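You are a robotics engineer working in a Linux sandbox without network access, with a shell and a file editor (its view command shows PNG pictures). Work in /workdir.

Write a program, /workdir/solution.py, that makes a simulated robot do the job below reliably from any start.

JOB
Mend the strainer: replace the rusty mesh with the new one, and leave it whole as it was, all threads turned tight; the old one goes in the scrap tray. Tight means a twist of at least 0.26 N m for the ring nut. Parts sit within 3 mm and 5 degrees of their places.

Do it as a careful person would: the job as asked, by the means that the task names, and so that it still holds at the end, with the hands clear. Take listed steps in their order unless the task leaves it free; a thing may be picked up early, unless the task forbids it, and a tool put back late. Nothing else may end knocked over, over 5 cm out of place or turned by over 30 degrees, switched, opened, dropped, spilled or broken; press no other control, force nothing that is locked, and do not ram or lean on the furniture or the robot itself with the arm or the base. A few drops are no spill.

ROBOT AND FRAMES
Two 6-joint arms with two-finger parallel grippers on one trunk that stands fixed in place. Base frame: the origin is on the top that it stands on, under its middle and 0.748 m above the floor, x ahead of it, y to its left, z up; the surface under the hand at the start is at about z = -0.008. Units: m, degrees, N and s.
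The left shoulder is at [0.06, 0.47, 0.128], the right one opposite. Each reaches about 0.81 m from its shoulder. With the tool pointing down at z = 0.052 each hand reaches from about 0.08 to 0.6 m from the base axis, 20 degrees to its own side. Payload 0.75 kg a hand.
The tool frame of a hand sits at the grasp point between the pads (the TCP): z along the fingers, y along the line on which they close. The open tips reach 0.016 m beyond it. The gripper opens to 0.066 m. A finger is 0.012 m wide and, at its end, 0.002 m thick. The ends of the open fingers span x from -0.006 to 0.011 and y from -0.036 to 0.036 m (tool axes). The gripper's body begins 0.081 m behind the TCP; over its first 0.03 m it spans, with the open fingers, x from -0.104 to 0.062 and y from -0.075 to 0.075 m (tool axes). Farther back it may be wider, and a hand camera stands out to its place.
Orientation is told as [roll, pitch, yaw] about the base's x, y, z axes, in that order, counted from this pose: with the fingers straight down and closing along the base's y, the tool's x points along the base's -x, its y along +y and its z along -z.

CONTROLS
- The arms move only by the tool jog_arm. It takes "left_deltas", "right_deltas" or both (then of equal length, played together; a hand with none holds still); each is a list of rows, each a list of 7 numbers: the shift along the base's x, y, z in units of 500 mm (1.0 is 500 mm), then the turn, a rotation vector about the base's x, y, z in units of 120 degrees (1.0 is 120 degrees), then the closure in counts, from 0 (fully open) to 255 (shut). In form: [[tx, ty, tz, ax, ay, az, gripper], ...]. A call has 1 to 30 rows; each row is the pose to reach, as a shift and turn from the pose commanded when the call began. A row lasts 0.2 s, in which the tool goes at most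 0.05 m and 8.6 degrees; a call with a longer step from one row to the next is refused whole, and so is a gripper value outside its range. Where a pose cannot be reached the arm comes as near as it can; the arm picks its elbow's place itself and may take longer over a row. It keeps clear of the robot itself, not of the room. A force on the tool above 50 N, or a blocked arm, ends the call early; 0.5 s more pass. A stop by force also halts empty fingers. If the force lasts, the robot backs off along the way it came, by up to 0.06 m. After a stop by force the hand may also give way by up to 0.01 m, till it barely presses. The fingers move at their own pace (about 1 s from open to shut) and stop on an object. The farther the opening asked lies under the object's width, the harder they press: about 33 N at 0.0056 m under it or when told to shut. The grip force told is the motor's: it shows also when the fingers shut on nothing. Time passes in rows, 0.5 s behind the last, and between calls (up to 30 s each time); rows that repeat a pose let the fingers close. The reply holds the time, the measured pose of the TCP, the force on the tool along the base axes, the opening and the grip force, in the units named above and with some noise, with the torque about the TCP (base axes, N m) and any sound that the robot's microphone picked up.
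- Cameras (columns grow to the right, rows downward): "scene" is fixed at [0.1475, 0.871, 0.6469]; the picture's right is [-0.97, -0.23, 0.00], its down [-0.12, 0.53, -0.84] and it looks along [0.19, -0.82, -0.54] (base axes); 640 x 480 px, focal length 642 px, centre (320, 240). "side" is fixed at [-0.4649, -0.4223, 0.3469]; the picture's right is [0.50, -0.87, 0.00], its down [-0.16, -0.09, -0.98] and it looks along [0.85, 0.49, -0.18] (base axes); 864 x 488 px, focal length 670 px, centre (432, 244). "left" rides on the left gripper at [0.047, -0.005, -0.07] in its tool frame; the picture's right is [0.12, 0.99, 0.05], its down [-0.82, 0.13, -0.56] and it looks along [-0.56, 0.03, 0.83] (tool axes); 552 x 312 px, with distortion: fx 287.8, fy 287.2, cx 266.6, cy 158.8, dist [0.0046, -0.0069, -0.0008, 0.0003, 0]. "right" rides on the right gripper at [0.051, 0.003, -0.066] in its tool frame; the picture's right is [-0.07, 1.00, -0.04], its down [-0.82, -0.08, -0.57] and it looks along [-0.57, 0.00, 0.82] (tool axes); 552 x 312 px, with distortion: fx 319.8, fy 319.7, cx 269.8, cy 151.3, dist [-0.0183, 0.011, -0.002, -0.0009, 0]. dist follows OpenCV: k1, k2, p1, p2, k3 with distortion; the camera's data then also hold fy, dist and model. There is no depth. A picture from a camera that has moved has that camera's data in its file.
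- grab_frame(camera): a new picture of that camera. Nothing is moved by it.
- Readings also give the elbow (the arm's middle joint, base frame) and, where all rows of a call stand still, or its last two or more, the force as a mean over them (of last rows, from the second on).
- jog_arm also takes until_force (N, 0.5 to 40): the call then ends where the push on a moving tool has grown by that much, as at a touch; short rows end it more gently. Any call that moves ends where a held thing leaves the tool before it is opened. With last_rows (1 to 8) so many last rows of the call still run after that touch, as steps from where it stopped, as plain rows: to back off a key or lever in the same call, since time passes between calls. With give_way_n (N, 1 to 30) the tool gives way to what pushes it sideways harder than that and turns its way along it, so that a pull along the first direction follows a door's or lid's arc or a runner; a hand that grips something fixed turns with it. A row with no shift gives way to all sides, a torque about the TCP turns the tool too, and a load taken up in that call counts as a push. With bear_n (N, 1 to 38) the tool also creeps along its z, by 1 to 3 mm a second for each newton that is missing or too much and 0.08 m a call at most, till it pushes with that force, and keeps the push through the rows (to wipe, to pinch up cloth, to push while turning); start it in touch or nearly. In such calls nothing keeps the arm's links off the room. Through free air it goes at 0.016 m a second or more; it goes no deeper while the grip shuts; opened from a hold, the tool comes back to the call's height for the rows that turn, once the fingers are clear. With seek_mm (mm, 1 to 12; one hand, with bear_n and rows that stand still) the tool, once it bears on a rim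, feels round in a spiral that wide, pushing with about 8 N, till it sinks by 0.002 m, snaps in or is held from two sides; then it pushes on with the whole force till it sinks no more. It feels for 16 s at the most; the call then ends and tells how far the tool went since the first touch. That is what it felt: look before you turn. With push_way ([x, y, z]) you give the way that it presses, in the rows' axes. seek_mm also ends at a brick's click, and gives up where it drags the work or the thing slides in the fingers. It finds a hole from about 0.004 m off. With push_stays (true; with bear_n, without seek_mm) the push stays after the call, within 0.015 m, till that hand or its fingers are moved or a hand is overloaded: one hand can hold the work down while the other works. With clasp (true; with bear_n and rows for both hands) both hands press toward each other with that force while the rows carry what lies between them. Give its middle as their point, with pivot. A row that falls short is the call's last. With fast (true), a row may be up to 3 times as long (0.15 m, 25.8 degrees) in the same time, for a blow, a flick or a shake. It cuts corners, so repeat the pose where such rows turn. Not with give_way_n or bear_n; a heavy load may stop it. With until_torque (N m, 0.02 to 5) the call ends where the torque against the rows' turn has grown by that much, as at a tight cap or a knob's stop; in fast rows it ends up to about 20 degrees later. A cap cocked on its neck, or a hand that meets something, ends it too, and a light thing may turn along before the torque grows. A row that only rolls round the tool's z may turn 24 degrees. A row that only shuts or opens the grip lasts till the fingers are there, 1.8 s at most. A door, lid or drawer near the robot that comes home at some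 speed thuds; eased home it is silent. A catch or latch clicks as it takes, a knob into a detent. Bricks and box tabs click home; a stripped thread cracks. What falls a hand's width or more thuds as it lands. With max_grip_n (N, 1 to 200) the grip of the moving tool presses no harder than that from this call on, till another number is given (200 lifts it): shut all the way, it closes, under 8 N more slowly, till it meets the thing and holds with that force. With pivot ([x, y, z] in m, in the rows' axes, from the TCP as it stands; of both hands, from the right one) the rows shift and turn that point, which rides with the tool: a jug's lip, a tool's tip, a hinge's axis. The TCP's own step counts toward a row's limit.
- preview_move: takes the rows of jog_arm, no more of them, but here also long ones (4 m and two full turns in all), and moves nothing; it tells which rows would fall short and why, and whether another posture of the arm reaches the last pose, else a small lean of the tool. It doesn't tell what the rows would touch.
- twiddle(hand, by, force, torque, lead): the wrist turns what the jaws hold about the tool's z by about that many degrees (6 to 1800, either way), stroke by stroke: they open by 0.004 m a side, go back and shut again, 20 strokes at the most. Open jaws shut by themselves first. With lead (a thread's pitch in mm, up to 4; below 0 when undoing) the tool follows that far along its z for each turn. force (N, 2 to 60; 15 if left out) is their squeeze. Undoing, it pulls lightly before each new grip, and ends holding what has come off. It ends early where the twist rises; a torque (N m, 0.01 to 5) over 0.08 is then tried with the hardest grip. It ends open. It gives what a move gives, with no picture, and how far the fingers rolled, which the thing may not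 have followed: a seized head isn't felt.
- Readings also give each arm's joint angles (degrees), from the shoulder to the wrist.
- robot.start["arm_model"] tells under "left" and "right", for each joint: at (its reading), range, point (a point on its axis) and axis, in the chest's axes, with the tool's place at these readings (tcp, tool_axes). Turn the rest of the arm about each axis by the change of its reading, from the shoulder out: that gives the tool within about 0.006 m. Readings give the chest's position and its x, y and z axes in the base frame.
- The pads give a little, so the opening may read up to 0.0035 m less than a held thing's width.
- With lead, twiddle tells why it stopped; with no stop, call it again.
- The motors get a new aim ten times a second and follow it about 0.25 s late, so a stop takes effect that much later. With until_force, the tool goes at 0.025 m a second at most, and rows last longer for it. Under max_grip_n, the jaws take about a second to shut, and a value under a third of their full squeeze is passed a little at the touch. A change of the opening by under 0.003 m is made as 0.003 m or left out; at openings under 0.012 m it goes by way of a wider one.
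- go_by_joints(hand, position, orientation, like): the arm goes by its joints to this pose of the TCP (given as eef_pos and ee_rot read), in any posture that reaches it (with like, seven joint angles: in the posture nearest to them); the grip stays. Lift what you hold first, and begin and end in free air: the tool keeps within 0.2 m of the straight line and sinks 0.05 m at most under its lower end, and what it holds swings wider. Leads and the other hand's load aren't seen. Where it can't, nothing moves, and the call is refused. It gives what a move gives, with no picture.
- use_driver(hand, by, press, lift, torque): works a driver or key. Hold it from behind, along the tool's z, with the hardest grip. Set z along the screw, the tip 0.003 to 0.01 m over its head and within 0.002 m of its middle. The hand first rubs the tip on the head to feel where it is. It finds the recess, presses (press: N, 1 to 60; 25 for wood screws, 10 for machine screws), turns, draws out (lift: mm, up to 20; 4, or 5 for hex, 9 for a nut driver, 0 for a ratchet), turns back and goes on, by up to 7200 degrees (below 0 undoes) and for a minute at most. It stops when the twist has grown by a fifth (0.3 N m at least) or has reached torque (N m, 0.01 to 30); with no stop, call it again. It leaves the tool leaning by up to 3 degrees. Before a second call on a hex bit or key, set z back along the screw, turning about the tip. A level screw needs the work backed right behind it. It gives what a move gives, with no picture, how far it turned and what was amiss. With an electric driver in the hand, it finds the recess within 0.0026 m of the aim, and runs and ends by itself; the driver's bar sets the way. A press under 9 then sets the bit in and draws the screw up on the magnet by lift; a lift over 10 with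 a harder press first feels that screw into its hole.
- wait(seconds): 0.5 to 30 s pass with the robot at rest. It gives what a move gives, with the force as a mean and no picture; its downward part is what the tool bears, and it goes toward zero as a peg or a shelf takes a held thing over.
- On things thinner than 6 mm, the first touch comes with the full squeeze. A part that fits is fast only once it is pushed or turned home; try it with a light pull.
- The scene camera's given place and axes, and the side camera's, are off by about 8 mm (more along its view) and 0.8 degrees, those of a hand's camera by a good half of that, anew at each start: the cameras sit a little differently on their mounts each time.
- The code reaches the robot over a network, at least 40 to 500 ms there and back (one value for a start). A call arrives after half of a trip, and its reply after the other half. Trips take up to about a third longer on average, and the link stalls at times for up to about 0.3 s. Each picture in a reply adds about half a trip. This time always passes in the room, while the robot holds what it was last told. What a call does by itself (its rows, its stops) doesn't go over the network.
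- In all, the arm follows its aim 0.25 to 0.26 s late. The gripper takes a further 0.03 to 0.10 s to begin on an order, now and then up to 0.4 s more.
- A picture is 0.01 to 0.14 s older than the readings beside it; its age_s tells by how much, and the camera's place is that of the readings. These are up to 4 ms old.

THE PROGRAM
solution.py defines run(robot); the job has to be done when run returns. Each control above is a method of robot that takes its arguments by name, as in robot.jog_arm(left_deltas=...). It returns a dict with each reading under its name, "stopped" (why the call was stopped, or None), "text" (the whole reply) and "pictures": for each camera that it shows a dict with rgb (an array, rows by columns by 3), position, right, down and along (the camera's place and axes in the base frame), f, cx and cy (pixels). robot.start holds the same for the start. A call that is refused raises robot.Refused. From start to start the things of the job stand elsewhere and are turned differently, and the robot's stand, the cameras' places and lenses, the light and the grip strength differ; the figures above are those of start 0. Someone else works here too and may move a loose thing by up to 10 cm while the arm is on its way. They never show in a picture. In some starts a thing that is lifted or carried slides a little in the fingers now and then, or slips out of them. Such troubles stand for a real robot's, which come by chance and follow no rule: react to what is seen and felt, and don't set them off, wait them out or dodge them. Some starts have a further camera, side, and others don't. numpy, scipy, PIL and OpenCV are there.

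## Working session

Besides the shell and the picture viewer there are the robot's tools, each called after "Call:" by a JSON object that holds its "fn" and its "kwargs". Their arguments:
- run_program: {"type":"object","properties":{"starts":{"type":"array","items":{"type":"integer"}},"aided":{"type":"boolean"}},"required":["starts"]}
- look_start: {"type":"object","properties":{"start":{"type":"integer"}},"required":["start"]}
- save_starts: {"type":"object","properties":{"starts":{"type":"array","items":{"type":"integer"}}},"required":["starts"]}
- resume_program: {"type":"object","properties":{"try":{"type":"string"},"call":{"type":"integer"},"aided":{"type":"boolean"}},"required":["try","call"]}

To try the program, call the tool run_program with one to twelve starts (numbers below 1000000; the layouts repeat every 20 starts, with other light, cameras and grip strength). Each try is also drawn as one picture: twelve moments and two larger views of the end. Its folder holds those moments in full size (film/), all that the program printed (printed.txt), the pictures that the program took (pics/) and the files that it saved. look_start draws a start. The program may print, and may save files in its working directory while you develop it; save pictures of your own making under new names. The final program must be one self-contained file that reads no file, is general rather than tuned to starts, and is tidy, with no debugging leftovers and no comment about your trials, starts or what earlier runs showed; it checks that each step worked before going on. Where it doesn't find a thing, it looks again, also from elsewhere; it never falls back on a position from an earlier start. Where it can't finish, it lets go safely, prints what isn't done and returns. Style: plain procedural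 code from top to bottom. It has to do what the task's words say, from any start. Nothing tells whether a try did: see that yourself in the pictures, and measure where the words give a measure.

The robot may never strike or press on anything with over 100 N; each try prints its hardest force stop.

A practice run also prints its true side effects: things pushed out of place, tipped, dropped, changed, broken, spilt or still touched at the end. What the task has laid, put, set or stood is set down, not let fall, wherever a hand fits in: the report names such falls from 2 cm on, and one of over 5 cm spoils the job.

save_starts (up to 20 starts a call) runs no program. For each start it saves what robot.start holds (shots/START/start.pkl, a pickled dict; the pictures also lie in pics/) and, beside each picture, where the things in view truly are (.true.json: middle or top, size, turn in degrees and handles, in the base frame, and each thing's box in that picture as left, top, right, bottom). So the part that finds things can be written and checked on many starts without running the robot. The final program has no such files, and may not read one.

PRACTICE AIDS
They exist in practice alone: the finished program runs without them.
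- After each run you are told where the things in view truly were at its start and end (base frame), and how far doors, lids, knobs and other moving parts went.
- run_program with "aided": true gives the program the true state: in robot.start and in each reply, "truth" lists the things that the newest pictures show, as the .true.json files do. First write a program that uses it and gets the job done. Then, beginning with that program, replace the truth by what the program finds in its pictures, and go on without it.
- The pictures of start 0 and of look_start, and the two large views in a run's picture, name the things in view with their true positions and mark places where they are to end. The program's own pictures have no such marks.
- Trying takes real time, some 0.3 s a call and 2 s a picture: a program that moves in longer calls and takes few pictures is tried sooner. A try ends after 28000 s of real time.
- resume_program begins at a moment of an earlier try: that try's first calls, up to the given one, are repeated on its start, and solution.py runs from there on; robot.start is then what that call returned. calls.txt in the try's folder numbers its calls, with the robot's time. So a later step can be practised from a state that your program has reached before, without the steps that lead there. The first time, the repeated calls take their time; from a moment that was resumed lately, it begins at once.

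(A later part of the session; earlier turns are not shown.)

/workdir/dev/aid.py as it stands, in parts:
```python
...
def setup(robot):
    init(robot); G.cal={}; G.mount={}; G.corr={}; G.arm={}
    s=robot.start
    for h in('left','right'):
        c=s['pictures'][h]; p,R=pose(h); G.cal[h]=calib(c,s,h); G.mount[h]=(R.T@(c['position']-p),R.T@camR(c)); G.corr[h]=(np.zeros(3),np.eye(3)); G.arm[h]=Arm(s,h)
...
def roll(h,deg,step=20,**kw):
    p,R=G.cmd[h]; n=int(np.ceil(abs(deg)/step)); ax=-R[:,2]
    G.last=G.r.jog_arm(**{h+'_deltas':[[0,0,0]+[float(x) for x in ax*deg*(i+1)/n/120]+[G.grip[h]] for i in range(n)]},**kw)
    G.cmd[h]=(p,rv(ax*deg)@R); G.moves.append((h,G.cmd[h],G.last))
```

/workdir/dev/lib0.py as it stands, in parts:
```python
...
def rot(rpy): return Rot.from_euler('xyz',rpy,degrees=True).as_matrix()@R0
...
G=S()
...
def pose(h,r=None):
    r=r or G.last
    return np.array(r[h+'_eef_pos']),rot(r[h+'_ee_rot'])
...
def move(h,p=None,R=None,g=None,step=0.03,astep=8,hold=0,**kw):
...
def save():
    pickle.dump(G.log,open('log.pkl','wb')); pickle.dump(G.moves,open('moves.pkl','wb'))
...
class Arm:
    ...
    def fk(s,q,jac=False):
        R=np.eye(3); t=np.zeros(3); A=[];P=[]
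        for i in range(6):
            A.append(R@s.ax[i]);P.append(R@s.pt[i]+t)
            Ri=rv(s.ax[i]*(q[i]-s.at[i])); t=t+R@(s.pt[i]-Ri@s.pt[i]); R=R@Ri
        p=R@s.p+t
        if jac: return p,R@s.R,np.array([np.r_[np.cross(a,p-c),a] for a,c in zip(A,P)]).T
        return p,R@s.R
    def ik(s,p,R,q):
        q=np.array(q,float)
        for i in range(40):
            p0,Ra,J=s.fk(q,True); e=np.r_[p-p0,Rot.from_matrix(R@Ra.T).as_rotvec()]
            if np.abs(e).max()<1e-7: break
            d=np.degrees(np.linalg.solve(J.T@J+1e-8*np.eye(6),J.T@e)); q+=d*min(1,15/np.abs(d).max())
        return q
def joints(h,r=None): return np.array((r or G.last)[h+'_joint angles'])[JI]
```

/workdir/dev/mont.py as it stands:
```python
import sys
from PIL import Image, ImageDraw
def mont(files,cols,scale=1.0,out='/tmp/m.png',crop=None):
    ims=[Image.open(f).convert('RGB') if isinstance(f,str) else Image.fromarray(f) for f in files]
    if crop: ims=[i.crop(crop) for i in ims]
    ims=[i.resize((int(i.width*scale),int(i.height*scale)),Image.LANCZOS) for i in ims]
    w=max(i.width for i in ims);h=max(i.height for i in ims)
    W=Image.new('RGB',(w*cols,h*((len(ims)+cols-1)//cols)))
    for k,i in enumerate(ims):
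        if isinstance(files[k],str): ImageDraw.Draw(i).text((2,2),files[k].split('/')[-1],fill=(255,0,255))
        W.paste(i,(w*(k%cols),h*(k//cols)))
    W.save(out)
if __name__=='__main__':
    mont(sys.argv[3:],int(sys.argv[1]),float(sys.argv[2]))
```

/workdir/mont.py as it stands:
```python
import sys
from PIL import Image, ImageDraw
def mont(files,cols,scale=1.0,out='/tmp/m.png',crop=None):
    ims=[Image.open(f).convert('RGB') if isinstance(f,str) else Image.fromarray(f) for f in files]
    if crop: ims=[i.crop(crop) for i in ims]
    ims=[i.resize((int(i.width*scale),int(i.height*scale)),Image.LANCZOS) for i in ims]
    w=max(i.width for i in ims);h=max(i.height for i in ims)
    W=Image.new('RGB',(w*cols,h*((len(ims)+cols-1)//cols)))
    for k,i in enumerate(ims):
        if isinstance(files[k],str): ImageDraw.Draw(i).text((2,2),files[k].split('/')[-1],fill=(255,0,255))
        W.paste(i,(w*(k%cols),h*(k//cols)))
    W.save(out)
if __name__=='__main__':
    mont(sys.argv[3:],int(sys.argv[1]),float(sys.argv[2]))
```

```bash
cd /workdir; cat dev/aid.py; cat dev/e6.py
```

```text
def plate_curves(yaw):
    cs=[seg([-47,s*40,2.5],[47,s*40,2.5],16) for s in(-1,1)]+[seg([s*55,-32,2.5],[s*55,32,2.5],10) for s in(-1,1)]
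    P,T=stack(cs); k=np.abs(P[:,1])>18; Rz=rv([0,0,yaw]); return P[k]@Rz.T,T[k]@Rz.T
def setup(robot):
    init(robot); G.cal={}; G.mount={}; G.corr={}; G.arm={}
    s=robot.start
    for h in('left','right'):
        c=s['pictures'][h]; p,R=pose(h); G.cal[h]=calib(c,s,h); G.mount[h]=(R.T@(c['position']-p),R.T@camR(c)); G.corr[h]=(np.zeros(3),np.eye(3)); G.arm[h]=Arm(s,h)
def world(tr):
    hd=thing(tr,'strainer head'); b=thing(tr,'strainer board'); G.o=np.r_[hd['centre'][:2],hd['foot_top_z'][0]]; G.yaw=hd['yaw']
    G.B=np.array([[-250,-150,0],[250,-150,0],[250,150,0],[-250,150,0]])@rv([0,0,b['yaw']]).T+np.r_[(b['centre'][:2]-G.o[:2])*1000,0]
def true(h):
    p,R=pose(h); return p+G.corr[h][0],G.corr[h][1]@R
def locate(h,parts,tag='',sig=(2.5,2.5,2,.4,.4,1.5),drop=()):
    r=snap(h,tag); c=r['pictures'][h]; t,Rc=G.cal[h]; Y=rv([0,0,G.yaw])
    R=camR(c)@G.mount[h][1].T; p=c['position']-R@G.mount[h][0]
    Rt=G.corr[h][1]@R; pt=p+G.corr[h][0]; C=Y.T@Rt@Rc; o=Y.T@(pt+Rt@t-G.o)*1000
    def model(e):
        P,T,nm,k=head_model(e,parts); k&=~np.isin(nm,drop); return P[k],T[k]
    Rm,tm,I=track(c,logimg(c),model,C.T,-C.T@o,finger_mask(c,t,Rc,G.last[h+'_width']),sig)
    Rt=Y@Rm.T@Rc.T; pt=-Y@Rm.T@tm/1000-Rt@t+G.o
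    G.corr[h]=(pt-p,Rt@R.T)
    if tag: print('locate',tag,np.round(G.corr[h][0]*1000,1),np.round(np.degrees(Rot.from_matrix(Rt@R.T).as_rotvec()),2),round(I['q'],2),len(I['r']))
    G.log[-1]=G.log[-1]+((Rm,tm,parts),)
    return r
def goto(h,p,R,n=8,tol=0.001,g=None,step=0.02,ztol=None):
    p=np.array(p,float); A=G.arm[h]
    for i in range(n):
        pt,Rt=true(h); e=p-pt; w=np.degrees(Rot.from_matrix(R@Rt.T).as_rotvec())
        if i and np.linalg.norm(e[:2])<tol and abs(e[2])<(ztol or 2*tol) and np.linalg.norm(w)<1: break
        pc,Rc=G.cmd[h]; move(h,pc+e,rv(w)@Rc,g=g,step=step)
    pt,Rt=true(h); 0 and print('goto',i,np.round((pt-G.o)*1000,1),np.round((pt-p)*1000,1),np.round(np.degrees(Rot.from_matrix(Rt@R.T).as_rotvec()),1),G.last[h+'_contact_force'],G.last['stopped'] or '')
def at(z,dx=0,dy=0): return G.o+np.array([dx,dy,z])/1000
def rep(h,tag=''):
    pt,Rt=true(h); r=G.last
    print(tag,np.round((pt-G.o)*1000,1),np.round(Rot.from_matrix(Rt@R0.T).as_euler('xyz',degrees=True),1),'F',r[h+'_contact_force'],'T',r[h+'_ft_torque'],'w',r[h+'_width'],'g',r[h+'_gripper_force'],r['stopped'] or ''); extra()
def peek(names,cam='scene'):
    r=snap(cam)
    for t in r['truth']:
        if any(n in t['name'] for n in names): print('  T',t['name'],t['centre'],t['yaw'],t['tilt'],t['foot_top_z'])

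def servo(h,parts,z,R,n=3,dx=0,dy=0):
    goto(h,at(z,dx,dy),R,n=2)
    for i in range(n):
        locate(h,parts); e=true(h)[0]-at(z,dx,dy)
        if np.linalg.norm(e[:2])<.001 and abs(e[2])<.002: break
        goto(h,at(z,dx,dy),R,n=5)
def pull(h,mm,step=3,names=()):
    p,R=G.cmd[h]
    for d in np.arange(step,mm+.1,step):
        move(h,p+[0,0,d/1000],hold=2); print('pull',d,round((true(h)[0]-G.o)[2]*1000,1),G.last[h+'_contact_force'][2],G.last.get('heard',''),end=' | ')
    rep(h)
def lower(h,z,f=6):
    while True:
        p,R=G.cmd[h]; move(h,p-[0,0,.002],hold=1)
        if G.last[h+'_contact_force'][2]>f or true(h)[0][2]<at(z)[2]: break
    rep(h,'low')
def put(h,dx,dy,z,zup,R):
    goto(h,at(zup),R,n=2); goto(h,at(zup,dx,dy),R,n=2); goto(h,at(z+10,dx,dy),R,n=3); lower(h,z-12); snap(h,'put'); move(h,g=0,hold=1); goto(h,at(z+50,dx,dy),R,n=1); snap(h,'putup');goto(h,at(zup,dx,dy),R,n=1)

def roll(h,deg,step=20,**kw):
    p,R=G.cmd[h]; n=int(np.ceil(abs(deg)/step)); ax=-R[:,2]
    G.last=G.r.jog_arm(**{h+'_deltas':[[0,0,0]+[float(x) for x in ax*deg*(i+1)/n/120]+[G.grip[h]] for i in range(n)]},**kw)
    G.cmd[h]=(p,rv(ax*deg)@R); G.moves.append((h,G.cmd[h],G.last))
def run(robot):
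    try: main(robot)
    finally: save()
def main(robot):
    setup(robot); world(robot.start); h='left'; V=rot([0,0,0])
    move('right',[0.25,-0.25,0.2])
    G.corr[h]=(np.array([-.006,-.0125,.003]),rv([-3,-2.5,-.8]))
    goto(h,at(195,-40),V,n=2); locate(h,'krb','first',sig=(4,4,4,1,1,2))
    servo(h,'krb',175,V,1); servo(h,'krb',152,V,1)
    move(h,g=255,hold=1); p,R=G.cmd[h]; move(h,p+[0,0,.025],step=.004); rep(h)
    put(h,100,170,18,190,V)
    goto(h,at(175),V,n=2); locate(h,'rb',tag='noknob')
    servo(h,'rb',110,V,1); servo(h,'rb',78,V,2); lower(h,60,5); locate(h,'rb','touch'); rep(h)
    z=(true(h)[0]-G.o)[2]*1000
    goto(h,at(z+2),V,n=6,ztol=.001); rep(h)
    for a in(-90,-90):
        roll(h,a); locate(h,'rb','roll'); rep(h)
    move(h,g=255,hold=1); rep(h,'grip')
    for i in range(8):
        roll(h,5); rep(h,'r')
    peek(['ring','head'],'side')
    roll(h,230); rep(h); peek(['ring','head'],'side')
    for k in range(4):
        move(h,g=0,hold=1); roll(h,-270); move(h,g=255,hold=1); roll(h,270); rep(h); peek(['ring','head'],'side')
    pull(h,12); peek(['ring','head'],'side'); snap(h)
```

View /workdir/start0/pics/000_scene.png

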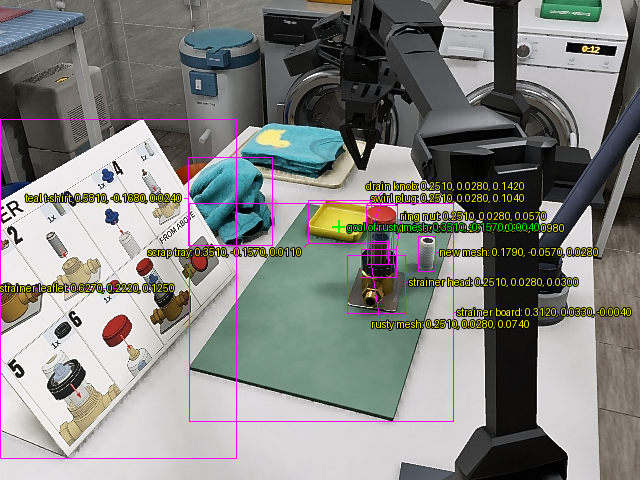

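```bash
cd /workdir; cat mk.sh; cat tab.py; ls runs runs/008*; ls runs/008*/pics | head -80; rm -f /tmp/m.png; python3 mont.py 2 1.0 shots/0/pics/000_side.png shots/0/pics/000_left.png shots/0/pics/000_right.png shots/9/pics/000_side.png; cat runs/008*/printed.txt | tail -70
```

```text
cat dev/lib0.py dev/vis0.py dev/vis1.py dev/aid.py dev/$1.py > solution.py
import json,glob,os
for s in range(20,40):
    T={}
    for f in glob.glob(f'shots/{s}/pics/*.true.json'):
        for t in json.load(open(f))['things']: T[t['name']]=t
    sc=json.load(open(f'shots/{s}/pics/000_scene.json'))
    o=f"{s} side={int(os.path.exists(f'shots/{s}/pics/000_side.png'))} "
    for n in ['strainer head','new mesh','scrap tray','strainer board','strainer leaflet','drain knob']:
        t=T.get(n)
        if t: o+=f"{n[-5:]} {t['centre'][:2]} {t['yaw']:.0f} "+(f"z{t['foot_top_z']} t{t['tilt']} " if n in('new mesh','drain knob') else '')
        else: o+=n+' NONE '
    print(o)
    print('      ',[n for n in T if n not in('strainer head','new mesh','scrap tray','strainer board','strainer leaflet','drain knob','scrap','swirl plug','rusty mesh','ring nut','strainer bowl')])
runs:
003_start0
004_start0
005_start0
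006_start0
007_start0
008_start0

runs/008_start0:
calls.txt
film
film.png
log.pkl
moves.pkl
pics
printed.txt
solution.py
000_left.json
000_left.png
000_right.json
000_right.png
000_scene.json
000_scene.png
000_side.json
000_side.png
004_left.json
004_left.png
008_left.json
008_left.png
017_left.json
017_left.png
038_left.json
038_left.png
042_left.json
042_left.png
047_left.json
047_left.png
050_left.json
050_left.png
056_left.json
056_left.png
060_left.json
060_left.png
072_left.json
072_left.png
081_left.json
081_left.png
083_left.json
083_left.png
095_side.json
095_side.png
098_side.json
098_side.png
105_side.json
105_side.png
112_side.json
112_side.png
118_side.json
118_side.png
124_side.json
124_side.png
130_side.json
130_side.png
131_left.json
131_left.png
locate first [ -7.1 -12.2   0.2] [-2.84 -3.03 -1.24] 0.75 420
 [ -0.6   1.9 172. ] [ 0.3 -0.1 -0.3] F [-1.4, 3.3, -2.7] T [-0.12, -0.02, 0.0] w 0.0468 g 32.3 
   >> heard: pop
low [101.8 168.2  19.7] [ 0.2 -0.1 -0.2] F [-4.0, 3.8, 7.3] T [-0.08, 0.15, -0.09] w 0.0456 g 29.1 
locate noknob [ -5.1 -14.1   0.7] [-2.04 -3.01 -1.06] 0.64 305
low [ 0.3 -2.9 67.5] [-0.4 -0.2  0.1] F [-0.1, -1.8, 5.2] T [0.08, -0.02, -0.04] w 0.0657 g 0.1 
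locate touch [ -5.6 -13.1  -0.4] [-2.62 -3.23 -1.84] 0.62 188
 [-0.1 -2.9 67.6] [-0.5 -0.3  0. ] F [-0.1, -1.8, 5.2] T [0.08, -0.02, -0.04] w 0.0657 g 0.1 
 [-0.9  0.9 66.9] [0.4 0.1 0.1] F [-3.0, -3.5, 2.9] T [0.23, -0.38, 0.03] w 0.0657 g 0.1 
locate roll [ -5.  -14.2  -0.2] [-2.47 -2.74 -1.05] 0.57 121
 [ 4.8  1.4 74.7] [ -2.    0.6 -87.8] F [-4.1, 3.3, -0.7] T [-0.08, -0.07, 0.06] w 0.066 g 1.0 
locate roll [ -4.5 -14.7  -0.7] [-2.13 -2.58 -0.56] 0.69 209
 [ 8.4  3.5 76.2] [  -2.5   -1.3 -177.2] F [-2.5, 4.3, -0.1] T [-0.06, 0.0, 0.01] w 0.0657 g 0.1 
grip [ 8.2  3.1 76. ] [  -2.5   -1.1 -177.8] F [-1.5, 1.6, 0.2] T [0.05, 0.05, 0.09] w 0.053 g 32.4 
r [ 8.2  3.4 76.2] [  -2.7   -1.  -173.8] F [-1.8, 6.2, 0.9] T [-0.56, -0.1, -0.03] w 0.0527 g 33.0 
r [ 8.2  3.9 76.2] [  -2.9   -0.9 -168.8] F [-2.0, 8.9, 4.7] T [-0.41, -0.09, -0.11] w 0.0527 g 32.9 
r [ 8.1  4.1 76.3] [  -3.    -0.6 -163.9] F [-3.1, 8.4, 2.7] T [-0.34, -0.05, -0.12] w 0.0527 g 32.3 
r [ 7.7  4.2 76.3] [  -3.2   -0.5 -158.6] F [-3.4, 8.0, 1.6] T [-0.29, -0.12, -0.13] w 0.0527 g 32.7 
r [ 7.6  3.7 76.2] [  -3.1   -0.3 -154.1] F [-4.3, 9.1, 4.6] T [-0.24, -0.11, -0.13] w 0.0527 g 32.3 
r [ 7.2  3.7 76.3] [  -3.1   -0.2 -149.1] F [-3.8, 7.5, 3.5] T [-0.29, -0.18, -0.08] w 0.0527 g 32.1 
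r [ 7.   3.6 76.3] [  -3.2   -0.2 -144.2] F [-3.5, 4.4, 7.1] T [0.01, -0.04, -0.18] w 0.0527 g 32.0 
r [ 6.8  3.4 76.3] [  -3.2    0.  -139. ] F [-4.5, 8.8, 11.2] T [-0.05, 0.01, -0.19] w 0.0527 g 32.0 
  T ring nut [0.25, 0.029, 0.057] -54.0 0 [0.047, 0.067]
  T strainer head [0.25, 0.029, 0.03] -90.0 0 [0.0, 0.06]
 [ 9.1  1.3 77.1] [-0.8 -1.6 91.2] F [1.0, -0.3, 0.2] T [-0.19, 0.16, -0.03] w 0.0521 g 30.6 
  T ring nut [0.26, 0.041, 0.059] 177.0 0 [0.049, 0.068]
  T strainer head [0.26, 0.041, 0.031] -91.0 0 [0.0, 0.061]
 [10.5  7.2 76.5] [-0.4 -2.6 92.1] F [-1.4, 9.1, 2.9] T [0.05, 0.54, -0.02] w 0.0542 g 33.1 
  T ring nut [0.261, 0.032, 0.059] -74.0 1 [0.049, 0.069]
  T strainer head [0.261, 0.032, 0.031] -92.0 1 [0.0, 0.061]
 [10.2  6.3 74.4] [-0.3 -2.6 91.6] F [-1.3, 10.0, 0.6] T [-0.2, 0.42, -0.01] w 0.0558 g 32.5 
  T ring nut [0.261, 0.034, 0.061] -174.0 1 [0.051, 0.071]
  T strainer head [0.261, 0.034, 0.031] -93.0 1 [0.0, 0.062]
 [10.1  6.7 75.5] [-0.3 -2.5 91.7] F [-1.8, 9.5, 0.4] T [-0.18, 0.48, -0.02] w 0.0558 g 32.3 
  T ring nut [0.261, 0.034, 0.062] 96.0 1 [0.052, 0.072]
  T strainer head [0.261, 0.034, 0.031] -93.0 1 [0.0, 0.061]
 [10.5  6.7 75.1] [-0.5 -2.5 91.8] F [-4.2, 10.2, 2.5] T [-0.01, 0.01, -0.03] w 0.0558 g 32.3 
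  T ring nut [0.261, 0.034, 0.063] 6.0 2 [0.053, 0.074]
  T strainer head [0.261, 0.035, 0.03] -93.0 0 [0.0, 0.06]
pull 3.0 75.9 -1.5  | pull 6.0 77.3 -0.7  | pull 9.0 80.7 -2.2  | pull 12.0 81.8 -1.7  |  [ 9.7  5.1 81.8] [-0.2 -2.8 91.9] F [-0.9, 4.7, -1.7] T [-0.06, -0.04, 0.0] w 0.0558 g 32.2 
  T ring nut [0.26, 0.033, 0.07] 6.0 2 [0.059, 0.08]
  T strainer head [0.261, 0.035, 0.03] -93.0 0 [0.0, 0.06]
```

View /tmp/m.png

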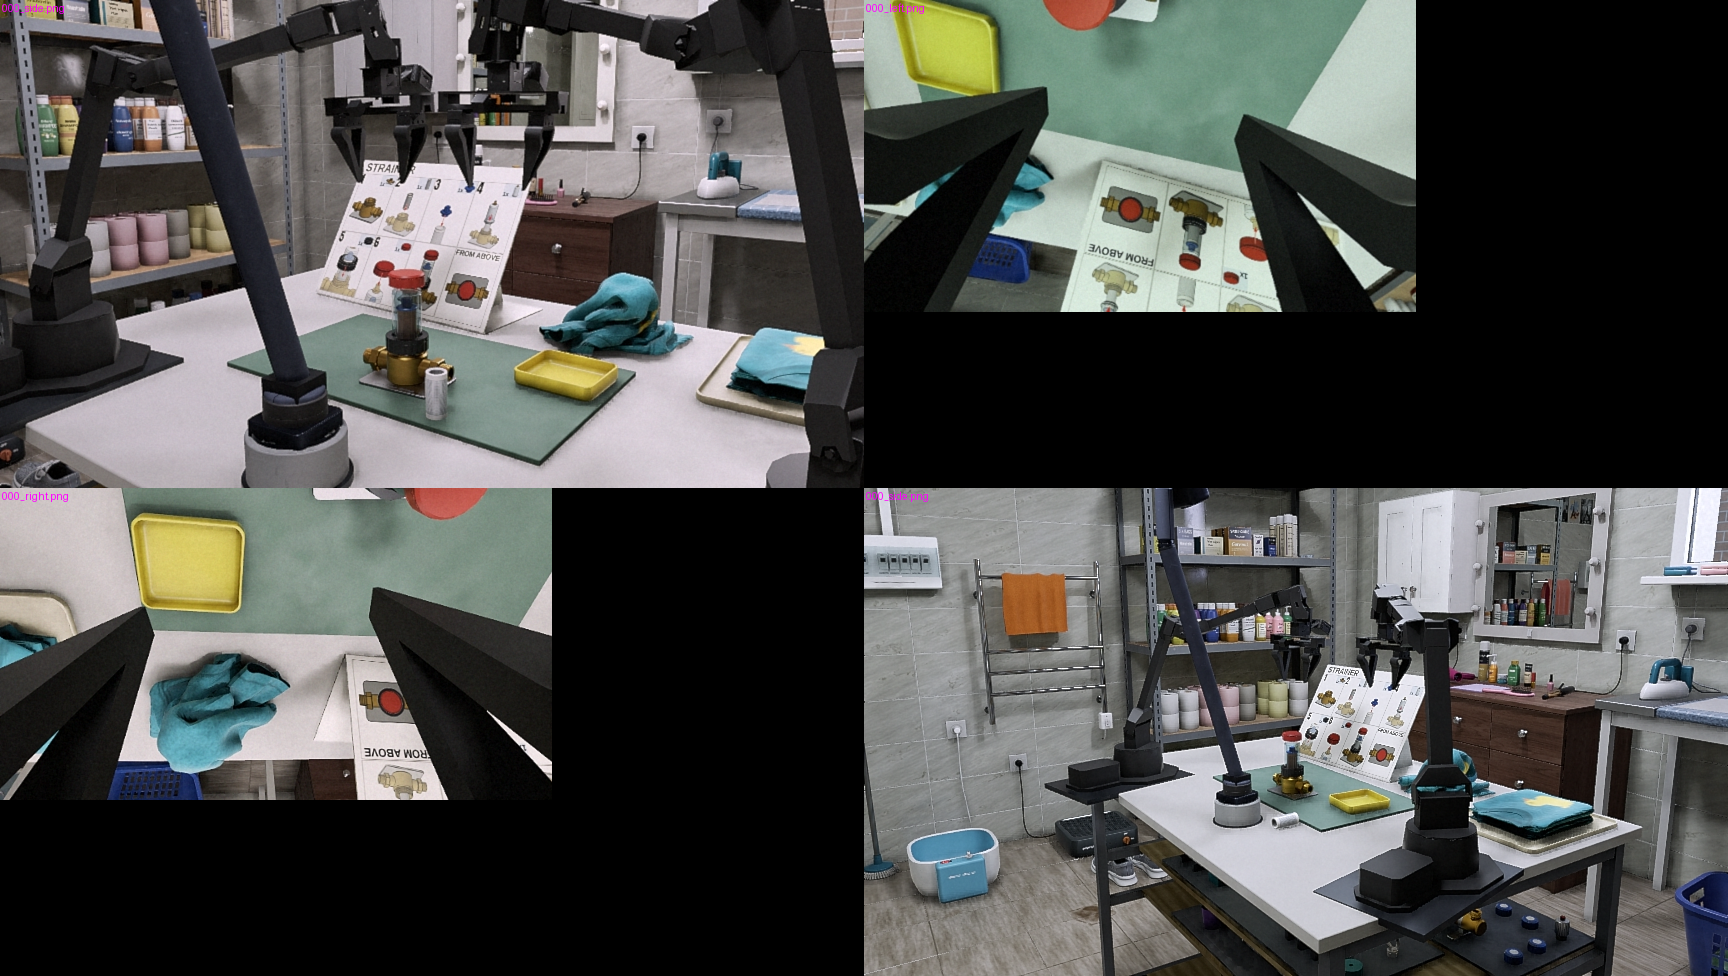

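```bash
cd /workdir; cat > dev/e7.py <<'E'
def main(robot):
    setup(robot); h='left'; A=G.arm[h]; rs=np.random.default_rng(1)
    print(robot.preview_move(left_deltas=[[0,0,0,0,0,0,0]])['text'])
    print(robot.preview_move(left_deltas=[[0.5,-0.5,0,0,0,0,0]])['text'])
    move('right',[0.25,-0.28,0.25])
    P=np.array([.24,.03,.21])
    G.last=robot.go_by_joints(hand=h,position=list(P),orientation=[0,0,0]); print(G.last['text'])
    G.cmd[h]=(P,rot([0,0,0]))
    def E(tag):
        q=joints(h); print(tag,'q',q,'e',np.round(A.ik(*G.cmd[h],q)-q,2),'dp',np.round((pose(h)[0]-G.cmd[h][0])*1000,1),G.last[h+'_ee_rot'],'F',G.last[h+'_contact_force'],'T',G.last[h+'_ft_torque'])
    E('gbj')
    for a in(-60,-60,-60,90,90,90,-90):
        roll(h,a); E('roll%d'%a)
    def jm(rows):
        p0,Ra=G.cmd[h]; out=[]
        for q in rows:
            p,R=A.fk(q); out.append([float(x) for x in np.r_[(p-p0)/.5,np.degrees(Rot.from_matrix(R@Ra.T).as_rotvec())/120,0]])
        G.last=robot.jog_arm(**{h+'_deltas':out}); G.cmd[h]=(p,R); G.moves.append((h,G.cmd[h],G.last))
    qc=A.ik(*G.cmd[h],joints(h))
    for d in [.3]*9+[-.3]*14+[.3]*10:
        qc=qc+d*np.array([1,1,1,1,1,1]); jm([qc]); E('step%.1f'%d)
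    for k in range(8):
        qc=A.ik(P+rs.normal(size=3)*.003,rot([0,0,0]),qc); jm([qc]); 
        am=np.array([.7,1.8,1.8,1.2,1.2,1.0])
        jm([qc+am*s*f for f,s in zip(np.repeat(np.linspace(1,.1,10),2),np.tile([1,1,-1,-1],5))]+[qc]); E('dither')
    for k in range(14):
        move(h,[rs.uniform(.16,.3),rs.uniform(0,.15),rs.uniform(.2,.27)],rot([0,0,rs.uniform(-100,60)])); E('rand')
E
sh mk.sh e7
```

```text
(no output)
```

Call:
{"fn": "run_program", "kwargs": {"starts": [0,1,2]}}

```text
start 0: the program crashed; ended at 0 s after 0 calls; force stops 0; side effects: none; picture: runs/009_start0/film.png
truly, at the start (base frame, m): new mesh middle [0.179, -0.057, 0.028], turned 170.0 degrees; swirl plug middle [0.251, 0.028, 0.104], turned -91.0 degrees; strainer bowl middle [0.251, 0.028, 0.098], turned -91.0 degrees; ring nut middle [0.251, 0.028, 0.057], turned -91.0 degrees; drain knob middle [0.251, 0.028, 0.142], turned -91.0 degrees; rusty mesh middle [0.251, 0.028, 0.074], turned -91.0 degrees; scrap top [0.351, -0.157, 0.004], turned 83.0 degrees; strainer head middle [0.251, 0.028, 0.03], turned -91.0 degrees; strainer board middle [0.312, 0.033, -0.004], turned -95.0 degrees; scrap tray middle [0.351, -0.157, 0.011], turned 83.0 degrees; teal t-shirt middle [0.581, -0.168, 0.024], its own corners (two of the hem, then the upper outer ends) [[0.66, -0.171, -0.006], [0.587, -0.172, -0.006], [0.541, -0.065, -0.007], [0.628, -0.249, -0.007]], the middle of its top edge [0.499, -0.137, -0.003], 20% lying open; strainer leaflet middle [0.627, 0.222, 0.125], turned -100.0 degrees
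truly, at the end (base frame, m): new mesh middle [0.179, -0.057, 0.028], turned 170.0 degrees; swirl plug middle [0.251, 0.028, 0.104], turned -91.0 degrees; strainer bowl middle [0.251, 0.028, 0.098], turned -91.0 degrees; ring nut middle [0.251, 0.028, 0.057], turned -91.0 degrees; drain knob middle [0.251, 0.028, 0.142], turned -91.0 degrees; rusty mesh middle [0.251, 0.028, 0.074], turned -91.0 degrees; scrap top [0.351, -0.157, 0.004], turned 83.0 degrees; strainer head middle [0.251, 0.028, 0.03], turned -91.0 degrees; strainer board middle [0.312, 0.033, -0.004], turned -95.0 degrees; scrap tray middle [0.351, -0.157, 0.011], turned 83.0 degrees; teal t-shirt middle [0.581, -0.168, 0.024], its own corners (two of the hem, then the upper outer ends) [[0.66, -0.171, -0.006], [0.587, -0.172, -0.006], [0.541, -0.065, -0.007], [0.628, -0.249, -0.007]], the middle of its top edge [0.499, -0.137, -0.003], 20% lying open; strainer leaflet middle [0.627, 0.222, 0.125], turned -100.0 degrees
Traceback (most recent call last):
KeyError: 'run'

start 1: the program crashed; ended at 0 s after 0 calls; force stops 0; side effects: none; picture: runs/009_start1/film.png
truly, at the start (base frame, m): new mesh middle [0.253, -0.095, 0.035], turned 156.0 degrees; swirl plug middle [0.211, 0.106, 0.112], turned -94.0 degrees; strainer bowl middle [0.211, 0.106, 0.105], turned -94.0 degrees; ring nut middle [0.211, 0.106, 0.064], turned -94.0 degrees; drain knob middle [0.211, 0.106, 0.149], turned -94.0 degrees; rusty mesh middle [0.211, 0.106, 0.081], turned -94.0 degrees; scrap top [0.361, -0.063, 0.012], turned 101.0 degrees; scrap tray middle [0.361, -0.063, 0.019], turned 101.0 degrees; strainer leaflet middle [0.529, 0.331, 0.132], turned -85.0 degrees; strainer head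 middle [0.211, 0.106, 0.038], turned -94.0 degrees; strainer board middle [0.282, 0.099, 0.004], turned -79.0 degrees; teal t-shirt middle [0.598, -0.015, 0.032], its own corners (two of the hem, then the upper outer ends) [[0.674, 0.005, 0.001], [0.605, -0.017, 0.001], [0.53, 0.072, 0.001], [0.667, -0.08, 0.001]], the middle of its top edge [0.511, -0.009, 0.005], 20% lying open
truly, at the end (base frame, m): new mesh middle [0.253, -0.095, 0.035], turned 156.0 degrees; swirl plug middle [0.211, 0.106, 0.112], turned -94.0 degrees; strainer bowl middle [0.211, 0.106, 0.105], turned -94.0 degrees; ring nut middle [0.211, 0.106, 0.064], turned -94.0 degrees; drain knob middle [0.211, 0.106, 0.149], turned -94.0 degrees; rusty mesh middle [0.211, 0.106, 0.081], turned -94.0 degrees; scrap top [0.361, -0.063, 0.012], turned 101.0 degrees; scrap tray middle [0.361, -0.063, 0.019], turned 101.0 degrees; strainer leaflet middle [0.529, 0.331, 0.132], turned -85.0 degrees; strainer head middle [0.211, 0.106, 0.038], turned -94.0 degrees; strainer board middle [0.282, 0.099, 0.004], turned -79.0 degrees; teal t-shirt middle [0.598, -0.015, 0.032], its own corners (two of the hem, then the upper outer ends) [[0.674, 0.005, 0.001], [0.605, -0.017, 0.001], [0.53, 0.072, 0.001], [0.667, -0.08, 0.001]], the middle of its top edge [0.511, -0.009, 0.005], 20% lying open
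Traceback (most recent call last):
KeyError: 'run'

start 2: the program crashed; ended at 0 s after 0 calls; force stops 0; side effects: none; picture: runs/009_start2/film.png
truly, at the start (base frame, m): new mesh middle [0.145, 0.042, 0.03], turned 1.0 degrees; swirl plug middle [0.199, -0.047, 0.106], turned -109.0 degrees; strainer bowl middle [0.199, -0.047, 0.1], turned -109.0 degrees; ring nut middle [0.199, -0.047, 0.059], turned -109.0 degrees; drain knob middle [0.199, -0.047, 0.143], turned -109.0 degrees; rusty mesh middle [0.199, -0.047, 0.076], turned -109.0 degrees; scrap top [0.24, -0.184, 0.006], turned 173.0 degrees; scrap tray middle [0.24, -0.184, 0.013], turned 173.0 degrees; strainer head middle [0.199, -0.047, 0.032], turned -109.0 degrees; strainer board middle [0.263, -0.032, -0.002], turned -100.0 degrees; teal t-shirt middle [0.516, -0.253, 0.026], its own corners (two of the hem, then the upper outer ends) [[0.595, -0.262, -0.004], [0.522, -0.258, -0.004], [0.484, -0.148, -0.005], [0.556, -0.338, -0.005]], the middle of its top edge [0.437, -0.216, -0.001], 20% lying open; strainer leaflet middle [0.582, 0.11, 0.127], turned -103.0 degrees; folded teal t-shirt middle [0.43, -0.526, 0.029], turned 81.0 degrees; folded teal t-shirt middle [0.43, -0.52, 0.008], turned 79.0 degrees
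truly, at the end (base frame, m): new mesh middle [0.145, 0.042, 0.03], turned 1.0 degrees; swirl plug middle [0.199, -0.047, 0.106], turned -109.0 degrees; strainer bowl middle [0.199, -0.047, 0.1], turned -109.0 degrees; ring nut middle [0.199, -0.047, 0.059], turned -109.0 degrees; drain knob middle [0.199, -0.047, 0.143], turned -109.0 degrees; rusty mesh middle [0.199, -0.047, 0.076], turned -109.0 degrees; scrap top [0.24, -0.184, 0.006], turned 173.0 degrees; scrap tray middle [0.24, -0.184, 0.013], turned 173.0 degrees; strainer head middle [0.199, -0.047, 0.032], turned -109.0 degrees; strainer board middle [0.263, -0.032, -0.002], turned -100.0 degrees; teal t-shirt middle [0.516, -0.253, 0.026], its own corners (two of the hem, then the upper outer ends) [[0.595, -0.262, -0.004], [0.522, -0.258, -0.004], [0.484, -0.148, -0.005], [0.556, -0.338, -0.005]], the middle of its top edge [0.437, -0.216, -0.001], 20% lying open; strainer leaflet middle [0.582, 0.11, 0.127], turned -103.0 degrees; folded teal t-shirt middle [0.43, -0.526, 0.029], turned 81.0 degrees; folded teal t-shirt middle [0.43, -0.52, 0.008], turned 79.0 degrees
Traceback (most recent call last):
KeyError: 'run'
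```

```bash
cd /workdir; ls runs; cat runs/009_start0/printed.txt
```

```text
003_start0
004_start0
005_start0
006_start0
007_start0
008_start0
009_start0
009_start1
009_start2
Traceback (most recent call last):
KeyError: 'run'
```

```bash
cd /workdir; cat >> dev/aid.py <<'E'
def run(robot):
    try: main(robot)
    finally: save()
E
sh mk.sh e7
```

```text
(no output)
```

Call:
{"fn": "run_program", "kwargs": {"starts": [0,1,2], "aided": true}}

```text
start 0: the program crashed; ended at 49 s after 46 calls; force stops 0; side effects: none; picture: runs/010_start0/film.png
truly, at the start (base frame, m): new mesh middle [0.179, -0.057, 0.028], turned 170.0 degrees; swirl plug middle [0.251, 0.028, 0.104], turned -91.0 degrees; strainer bowl middle [0.251, 0.028, 0.098], turned -91.0 degrees; ring nut middle [0.251, 0.028, 0.057], turned -91.0 degrees; drain knob middle [0.251, 0.028, 0.142], turned -91.0 degrees; rusty mesh middle [0.251, 0.028, 0.074], turned -91.0 degrees; scrap top [0.351, -0.157, 0.004], turned 83.0 degrees; strainer head middle [0.251, 0.028, 0.03], turned -91.0 degrees; strainer board middle [0.312, 0.033, -0.004], turned -95.0 degrees; scrap tray middle [0.351, -0.157, 0.011], turned 83.0 degrees; teal t-shirt middle [0.581, -0.168, 0.024], its own corners (two of the hem, then the upper outer ends) [[0.66, -0.171, -0.006], [0.587, -0.172, -0.006], [0.541, -0.065, -0.007], [0.628, -0.249, -0.007]], the middle of its top edge [0.499, -0.137, -0.003], 20% lying open; strainer leaflet middle [0.627, 0.222, 0.125], turned -100.0 degrees
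truly, at the end (base frame, m): new mesh middle [0.179, -0.057, 0.028], turned 170.0 degrees; swirl plug middle [0.251, 0.028, 0.104], turned -91.0 degrees; strainer bowl middle [0.251, 0.028, 0.098], turned -91.0 degrees; ring nut middle [0.251, 0.028, 0.057], turned -91.0 degrees; drain knob middle [0.251, 0.028, 0.142], turned -91.0 degrees; rusty mesh middle [0.251, 0.028, 0.074], turned -91.0 degrees; scrap top [0.351, -0.157, 0.004], turned 83.0 degrees; strainer head middle [0.251, 0.028, 0.03], turned -91.0 degrees; strainer board middle [0.312, 0.033, -0.004], turned -95.0 degrees; scrap tray middle [0.351, -0.157, 0.011], turned 83.0 degrees; folded teal t-shirt middle [0.517, -0.446, 0.028], turned 85.0 degrees; folded teal t-shirt middle [0.516, -0.441, 0.006], turned 84.0 degrees; linen tray middle [0.517, -0.443, -0.002], turned 85.0 degrees; teal t-shirt middle [0.581, -0.168, 0.024], its own corners (two of the hem, then the upper outer ends) [[0.66, -0.171, -0.006], [0.587, -0.172, -0.006], [0.541, -0.065, -0.007], [0.628, -0.249, -0.007]], the middle of its top edge [0.499, -0.137, -0.003], 20% lying open
6, 1.0] T [0.0, 0.03, 0.03]
step0.3 q [66.9 24.9 59.3 -1.1 95.  66.9] e [-0.06 -1.65 -0.55  0.24  0.31 -0.1 ] dp [  0.8  -1.6 -16.7] [-0.3, -1.4, 0.1] F [0.4, -2.8, 0.7] T [0.02, -0.04, 0.02]
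step0.3 q [67.2 24.9 59.4 -0.9 95.2 67. ] e [-0.06 -1.35 -0.35  0.34  0.41  0.1 ] dp [  2.   -1.8 -12.4] [-0.2, -1.1, 0.0] F [1.3, -2.8, 1.5] T [-0.1, -0.07, -0.01]
step0.3 q [67.3 24.9 59.5 -0.4 95.5 67.1] e [ 0.14 -1.05 -0.15  0.14  0.41  0.3 ] dp [ 2.5 -1.6 -9.2] [0.0, -0.5, -0.1] F [0.9, -3.2, 2.0] T [-0.08, -0.05, 0.0]
step0.3 q [67.6 24.8 59.5 -0.1 96.  67.4] e [ 0.14 -0.65  0.15  0.14  0.21  0.3 ] dp [ 2.1 -1.3 -5.1] [0.4, 0.1, -0.1] F [0.9, -1.4, 0.8] T [-0.11, -0.08, 0.0]
step0.3 q [67.9 24.9 59.8  0.2 96.6 67.7] e [ 0.14 -0.45  0.15  0.14 -0.09  0.3 ] dp [ 1.7  0.1 -2.7] [1.1, 0.7, -0.1] F [-0.3, 0.9, 0.0] T [-0.07, -0.1, -0.04]
step0.3 q [68.1 25.2 59.8  0.5 96.8 68. ] e [ 0.24 -0.45  0.45  0.14  0.01  0.3 ] dp [ 2.6 -0.8 -1.6] [1.6, 1.1, -0.2] F [0.6, -1.2, 0.8] T [-0.06, -0.06, 0.01]
step0.3 q [68.5 25.3 60.4  0.9 96.9 68.3] e [ 0.14 -0.25  0.15  0.04  0.21  0.3 ] dp [ 1.6 -0.5 -1.6] [2.2, 1.7, -0.2] F [0.2, -0.7, 1.4] T [0.01, -0.04, 0.0]
step0.3 q [68.8 25.7 60.9  1.2 97.1 68.5] e [ 0.14 -0.35 -0.05  0.04  0.31  0.4 ] dp [ 1.8 -0.6 -2.7] [3.0, 2.4, -0.3] F [-0.3, 1.1, 1.2] T [-0.06, -0.05, -0.05]
step0.3 q [69.1 26.  61.   1.5 97.5 68.7] e [ 0.14 -0.35  0.15  0.04  0.21  0.5 ] dp [ 2.  -0.9 -2.1] [3.6, 3.0, -0.3] F [1.3, -0.7, 0.9] T [-0.04, -0.04, -0.02]
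Traceback (most recent call last):
  File "solution.py", line 298, in run
    try: main(robot)
         ~~~~^^^^^^^
  File "solution.py", line 324, in main
    jm([qc+am*s*f for f,s in zip(np.repeat(np.linspace(1,.1,10),2),np.tile([1,1,-1,-1],5))]+[qc]); E('dither')
    ~~^^^^^^^^^^^^^^^^^^^^^^^^^^^^^^^^^^^^^^^^^^^^^^^^^^^^^^^^^^^^^^^^^^^^^^^^^^^^^^^^^^^^^^^^^^^
  File "solution.py", line 317, in jm
    G.last=robot.jog_arm(**{h+'_deltas':out}); G.cmd[h]=(p,R); G.moves.append((h,G.cmd[h],G.last))
           ~~~~~~~~~~~~~^^^^^^^^^^^^^^^^^^^^^
Refused: row 3 steps farther than a row can; nothing moved

start 1: the program crashed; ended at 60 s after 46 calls; force stops 0; side effects: none; picture: runs/010_start1/film.png
truly, at the start (base frame, m): new mesh middle [0.253, -0.095, 0.035], turned 156.0 degrees; swirl plug middle [0.211, 0.106, 0.112], turned -94.0 degrees; strainer bowl middle [0.211, 0.106, 0.105], turned -94.0 degrees; ring nut middle [0.211, 0.106, 0.064], turned -94.0 degrees; drain knob middle [0.211, 0.106, 0.149], turned -94.0 degrees; rusty mesh middle [0.211, 0.106, 0.081], turned -94.0 degrees; scrap top [0.361, -0.063, 0.012], turned 101.0 degrees; scrap tray middle [0.361, -0.063, 0.019], turned 101.0 degrees; strainer leaflet middle [0.529, 0.331, 0.132], turned -85.0 degrees; strainer head middle [0.211, 0.106, 0.038], turned -94.0 degrees; strainer board middle [0.282, 0.099, 0.004], turned -79.0 degrees; teal t-shirt middle [0.598, -0.015, 0.032], its own corners (two of the hem, then the upper outer ends) [[0.674, 0.005, 0.001], [0.605, -0.017, 0.001], [0.53, 0.072, 0.001], [0.667, -0.08, 0.001]], the middle of its top edge [0.511, -0.009, 0.005], 20% lying open
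truly, at the end (base frame, m): new mesh middle [0.253, -0.095, 0.035], turned 156.0 degrees; swirl plug middle [0.211, 0.106, 0.112], turned -94.0 degrees; strainer bowl middle [0.211, 0.106, 0.105], turned -94.0 degrees; ring nut middle [0.211, 0.106, 0.064], turned -94.0 degrees; drain knob middle [0.211, 0.106, 0.149], turned -94.0 degrees; rusty mesh middle [0.211, 0.106, 0.081], turned -94.0 degrees; scrap top [0.361, -0.063, 0.012], turned 101.0 degrees; strainer head middle [0.211, 0.106, 0.038], turned -94.0 degrees; strainer board middle [0.282, 0.099, 0.004], turned -79.0 degrees; scrap tray middle [0.361, -0.063, 0.019], turned 101.0 degrees; teal t-shirt middle [0.598, -0.015, 0.032], its own corners (two of the hem, then the upper outer ends) [[0.674, 0.005, 0.001], [0.605, -0.017, 0.001], [0.53, 0.072, 0.001], [0.667, -0.08, 0.001]], the middle of its top edge [0.511, -0.009, 0.005], 20% lying open; strainer leaflet middle [0.529, 0.331, 0.132], turned -85.0 degrees; folded teal t-shirt middle [0.617, -0.3, 0.035], turned 102.0 degrees; folded teal t-shirt middle [0.615, -0.295, 0.014], turned 101.0 degrees; linen tray middle [0.617, -0.298, 0.006], turned 101.0 degrees
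T [-0.07, -0.07, 0.0]
step0.3 q [66.8 25.1 58.9 -1.1 95.  66.6] e [ 0.03 -1.87 -0.12  0.24  0.29  0.2 ] dp [  2.6  -2.6 -15.8] [-0.5, -1.5, 0.0] F [1.9, -3.5, 0.8] T [-0.09, -0.04, -0.02]
step0.3 q [67.  25.1 59.3 -0.7 95.3 66.8] e [ 0.13 -1.57 -0.22  0.14  0.29  0.3 ] dp [  2.4  -1.7 -14. ] [0.0, -0.8, -0.1] F [0.2, -1.5, -0.5] T [-0.13, -0.08, -0.02]
step0.3 q [67.3 25.1 59.4 -0.3 95.9 66.9] e [ 0.13 -1.27 -0.02  0.04 -0.01  0.5 ] dp [  2.   -0.9 -10.7] [0.5, -0.2, -0.3] F [0.2, -0.7, 0.2] T [-0.11, -0.07, 0.01]
step0.3 q [67.5 25.1 59.7  0.1 95.9 67.6] e [ 0.23 -0.97 -0.02 -0.06  0.29  0.1 ] dp [ 2.3 -1.1 -7.9] [0.7, 0.3, 0.2] F [1.1, -1.9, 1.0] T [-0.07, -0.04, 0.0]
step0.3 q [67.9 25.1 60.   0.1 96.2 68. ] e [ 0.13 -0.67 -0.02  0.24  0.29 -0.  ] dp [ 2.3 -1.1 -5.5] [1.2, 0.5, 0.1] F [-0.2, -1.3, -0.4] T [-0.1, -0.03, 0.0]
step0.3 q [68.1 25.1 60.3  0.6 96.5 68.2] e [ 0.23 -0.37 -0.02  0.04  0.29  0.1 ] dp [ 2.6 -0.4 -3. ] [1.5, 1.2, 0.1] F [0.1, 0.1, 1.0] T [-0.15, -0.05, -0.03]
step0.3 q [68.5 25.5 60.6  0.6 97.1 68.5] e [ 0.13 -0.47 -0.02  0.34 -0.01  0.1 ] dp [ 1.8  0.2 -3.3] [2.6, 1.7, 0.0] F [-1.0, 1.5, 0.1] T [-0.06, -0.05, -0.04]
step0.3 q [68.9 25.6 61.   1.  97.2 68.8] e [ 0.03 -0.27 -0.12  0.24  0.19  0.1 ] dp [ 1.1 -0.2 -3.2] [3.2, 2.3, -0.1] F [-0.3, -0.3, 0.2] T [-0.06, -0.01, 0.0]
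step0.3 q [69.2 26.  61.   1.3 97.6 68.9] e [ 0.03 -0.37  0.18  0.24  0.09  0.3 ] dp [ 1.5 -0.7 -2.4] [3.8, 2.8, -0.2] F [-0.6, 0.4, 1.1] T [-0.09, -0.05, -0.05]
Traceback (most recent call last):
  File "solution.py", line 298, in run
    try: main(robot)
         ~~~~^^^^^^^
  File "solution.py", line 324, in main
    jm([qc+am*s*f for f,s in zip(np.repeat(np.linspace(1,.1,10),2),np.tile([1,1,-1,-1],5))]+[qc]); E('dither')
    ~~^^^^^^^^^^^^^^^^^^^^^^^^^^^^^^^^^^^^^^^^^^^^^^^^^^^^^^^^^^^^^^^^^^^^^^^^^^^^^^^^^^^^^^^^^^^
  File "solution.py", line 317, in jm
    G.last=robot.jog_arm(**{h+'_deltas':out}); G.cmd[h]=(p,R); G.moves.append((h,G.cmd[h],G.last))
           ~~~~~~~~~~~~~^^^^^^^^^^^^^^^^^^^^^
Refused: row 3 steps farther than a row can; nothing moved

start 2: the program crashed; ended at 42 s after 46 calls; force stops 0; side effects: none; picture: runs/010_start2/film.png
truly, at the start (base frame, m): new mesh middle [0.145, 0.042, 0.03], turned 1.0 degrees; swirl plug middle [0.199, -0.047, 0.106], turned -109.0 degrees; strainer bowl middle [0.199, -0.047, 0.1], turned -109.0 degrees; ring nut middle [0.199, -0.047, 0.059], turned -109.0 degrees; drain knob middle [0.199, -0.047, 0.143], turned -109.0 degrees; rusty mesh middle [0.199, -0.047, 0.076], turned -109.0 degrees; scrap top [0.24, -0.184, 0.006], turned 173.0 degrees; scrap tray middle [0.24, -0.184, 0.013], turned 173.0 degrees; strainer head middle [0.199, -0.047, 0.032], turned -109.0 degrees; strainer board middle [0.263, -0.032, -0.002], turned -100.0 degrees; teal t-shirt middle [0.516, -0.253, 0.026], its own corners (two of the hem, then the upper outer ends) [[0.595, -0.262, -0.004], [0.522, -0.258, -0.004], [0.484, -0.148, -0.005], [0.556, -0.338, -0.005]], the middle of its top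 edge [0.437, -0.216, -0.001], 20% lying open; strainer leaflet middle [0.582, 0.11, 0.127], turned -103.0 degrees; folded teal t-shirt middle [0.43, -0.526, 0.029], turned 81.0 degrees; folded teal t-shirt middle [0.43, -0.52, 0.008], turned 79.0 degrees
truly, at the end (base frame, m): new mesh middle [0.145, 0.042, 0.03], turned 1.0 degrees; swirl plug middle [0.199, -0.047, 0.106], turned -109.0 degrees; strainer bowl middle [0.199, -0.047, 0.1], turned -109.0 degrees; ring nut middle [0.199, -0.047, 0.059], turned -109.0 degrees; drain knob middle [0.199, -0.047, 0.143], turned -109.0 degrees; rusty mesh middle [0.199, -0.047, 0.076], turned -109.0 degrees; scrap top [0.24, -0.184, 0.006], turned 173.0 degrees; strainer head middle [0.199, -0.047, 0.032], turned -109.0 degrees; strainer board middle [0.263, -0.032, -0.002], turned -100.0 degrees; scrap tray middle [0.24, -0.184, 0.013], turned 173.0 degrees; teal t-shirt middle [0.516, -0.253, 0.026], its own corners (two of the hem, then the upper outer ends) [[0.595, -0.262, -0.004], [0.522, -0.258, -0.004], [0.484, -0.148, -0.005], [0.556, -0.338, -0.005]], the middle of its top edge [0.437, -0.216, -0.001], 20% lying open; strainer leaflet middle [0.582, 0.11, 0.127], turned -103.0 degrees; folded teal t-shirt middle [0.43, -0.526, 0.029], turned 81.0 degrees; folded teal t-shirt middle [0.43, -0.52, 0.008], turned 79.0 degrees; linen tray middle [0.431, -0.523, 0.0], turned 80.0 degrees
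-0.01, -0.02]
step0.3 q [66.7 25.3 58.7 -1.  95.  66.5] e [ 0.14 -2.   -0.01  0.14  0.33  0.3 ] dp [  3.3  -3.2 -17. ] [-0.5, -1.3, 0.0] F [2.3, -5.9, 2.3] T [-0.04, -0.05, -0.02]
step0.3 q [67.1 25.3 59.4 -0.9 95.2 66.9] e [ 0.04 -1.7  -0.41  0.34  0.43  0.2 ] dp [  2.7  -2.2 -16.3] [0.2, -0.9, -0.1] F [1.2, -4.4, 1.0] T [0.01, -0.02, -0.02]
step0.3 q [67.3 25.3 59.4 -0.4 95.8 67.1] e [ 0.14 -1.4  -0.11  0.14  0.13  0.3 ] dp [  2.4  -1.2 -12.2] [0.7, -0.2, -0.1] F [0.1, -0.3, -0.5] T [-0.09, -0.05, -0.03]
step0.3 q [67.5 25.3 59.5 -0.3 96.1 67.4] e [ 0.24 -1.1   0.09  0.34  0.13  0.3 ] dp [ 3.6 -1.3 -8.1] [0.9, 0.0, -0.1] F [0.7, -0.3, 0.6] T [-0.07, -0.05, -0.02]
step0.3 q [67.8 25.3 60.   0.2 96.3 67.7] e [ 0.24 -0.8  -0.11  0.14  0.23  0.3 ] dp [ 3.4 -0.5 -6.9] [1.3, 0.7, -0.1] F [1.7, -1.1, 0.6] T [-0.02, -0.05, -0.02]
step0.3 q [68.2 25.3 60.3  0.5 96.8 68.1] e [ 0.14 -0.5  -0.11  0.14  0.03  0.2 ] dp [ 2.1  0.3 -4.2] [2.0, 1.3, -0.1] F [-0.5, 2.6, -0.9] T [-0.12, -0.04, -0.03]
step0.3 q [68.4 25.3 60.7  1.  96.9 68.3] e [ 0.24 -0.2  -0.21 -0.06  0.23  0.3 ] dp [ 2.2  0.4 -2.3] [2.2, 1.9, -0.1] F [0.5, -0.8, 1.6] T [-0.02, -0.04, -0.02]
step0.3 q [68.7 25.4 61.1  1.2 97.  68.6] e [ 0.24 -0.   -0.31  0.04  0.43  0.3 ] dp [ 2.  0. -2.] [2.8, 2.3, -0.1] F [-0.3, 1.0, 0.8] T [-0.04, -0.02, -0.02]
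step0.3 q [69.  26.  61.1  1.5 97.6 68.9] e [ 0.24 -0.3  -0.01  0.04  0.13  0.3 ] dp [ 2.3 -0.3 -2.9] [3.9, 3.0, -0.1] F [-0.2, 1.5, -0.5] T [-0.09, -0.06, -0.06]
Traceback (most recent call last):
  File "solution.py", line 298, in run
    try: main(robot)
         ~~~~^^^^^^^
  File "solution.py", line 324, in main
    jm([qc+am*s*f for f,s in zip(np.repeat(np.linspace(1,.1,10),2),np.tile([1,1,-1,-1],5))]+[qc]); E('dither')
    ~~^^^^^^^^^^^^^^^^^^^^^^^^^^^^^^^^^^^^^^^^^^^^^^^^^^^^^^^^^^^^^^^^^^^^^^^^^^^^^^^^^^^^^^^^^^^
  File "solution.py", line 317, in jm
    G.last=robot.jog_arm(**{h+'_deltas':out}); G.cmd[h]=(p,R); G.moves.append((h,G.cmd[h],G.last))
           ~~~~~~~~~~~~~^^^^^^^^^^^^^^^^^^^^^
Refused: row 3 steps farther than a row can; nothing moved
```

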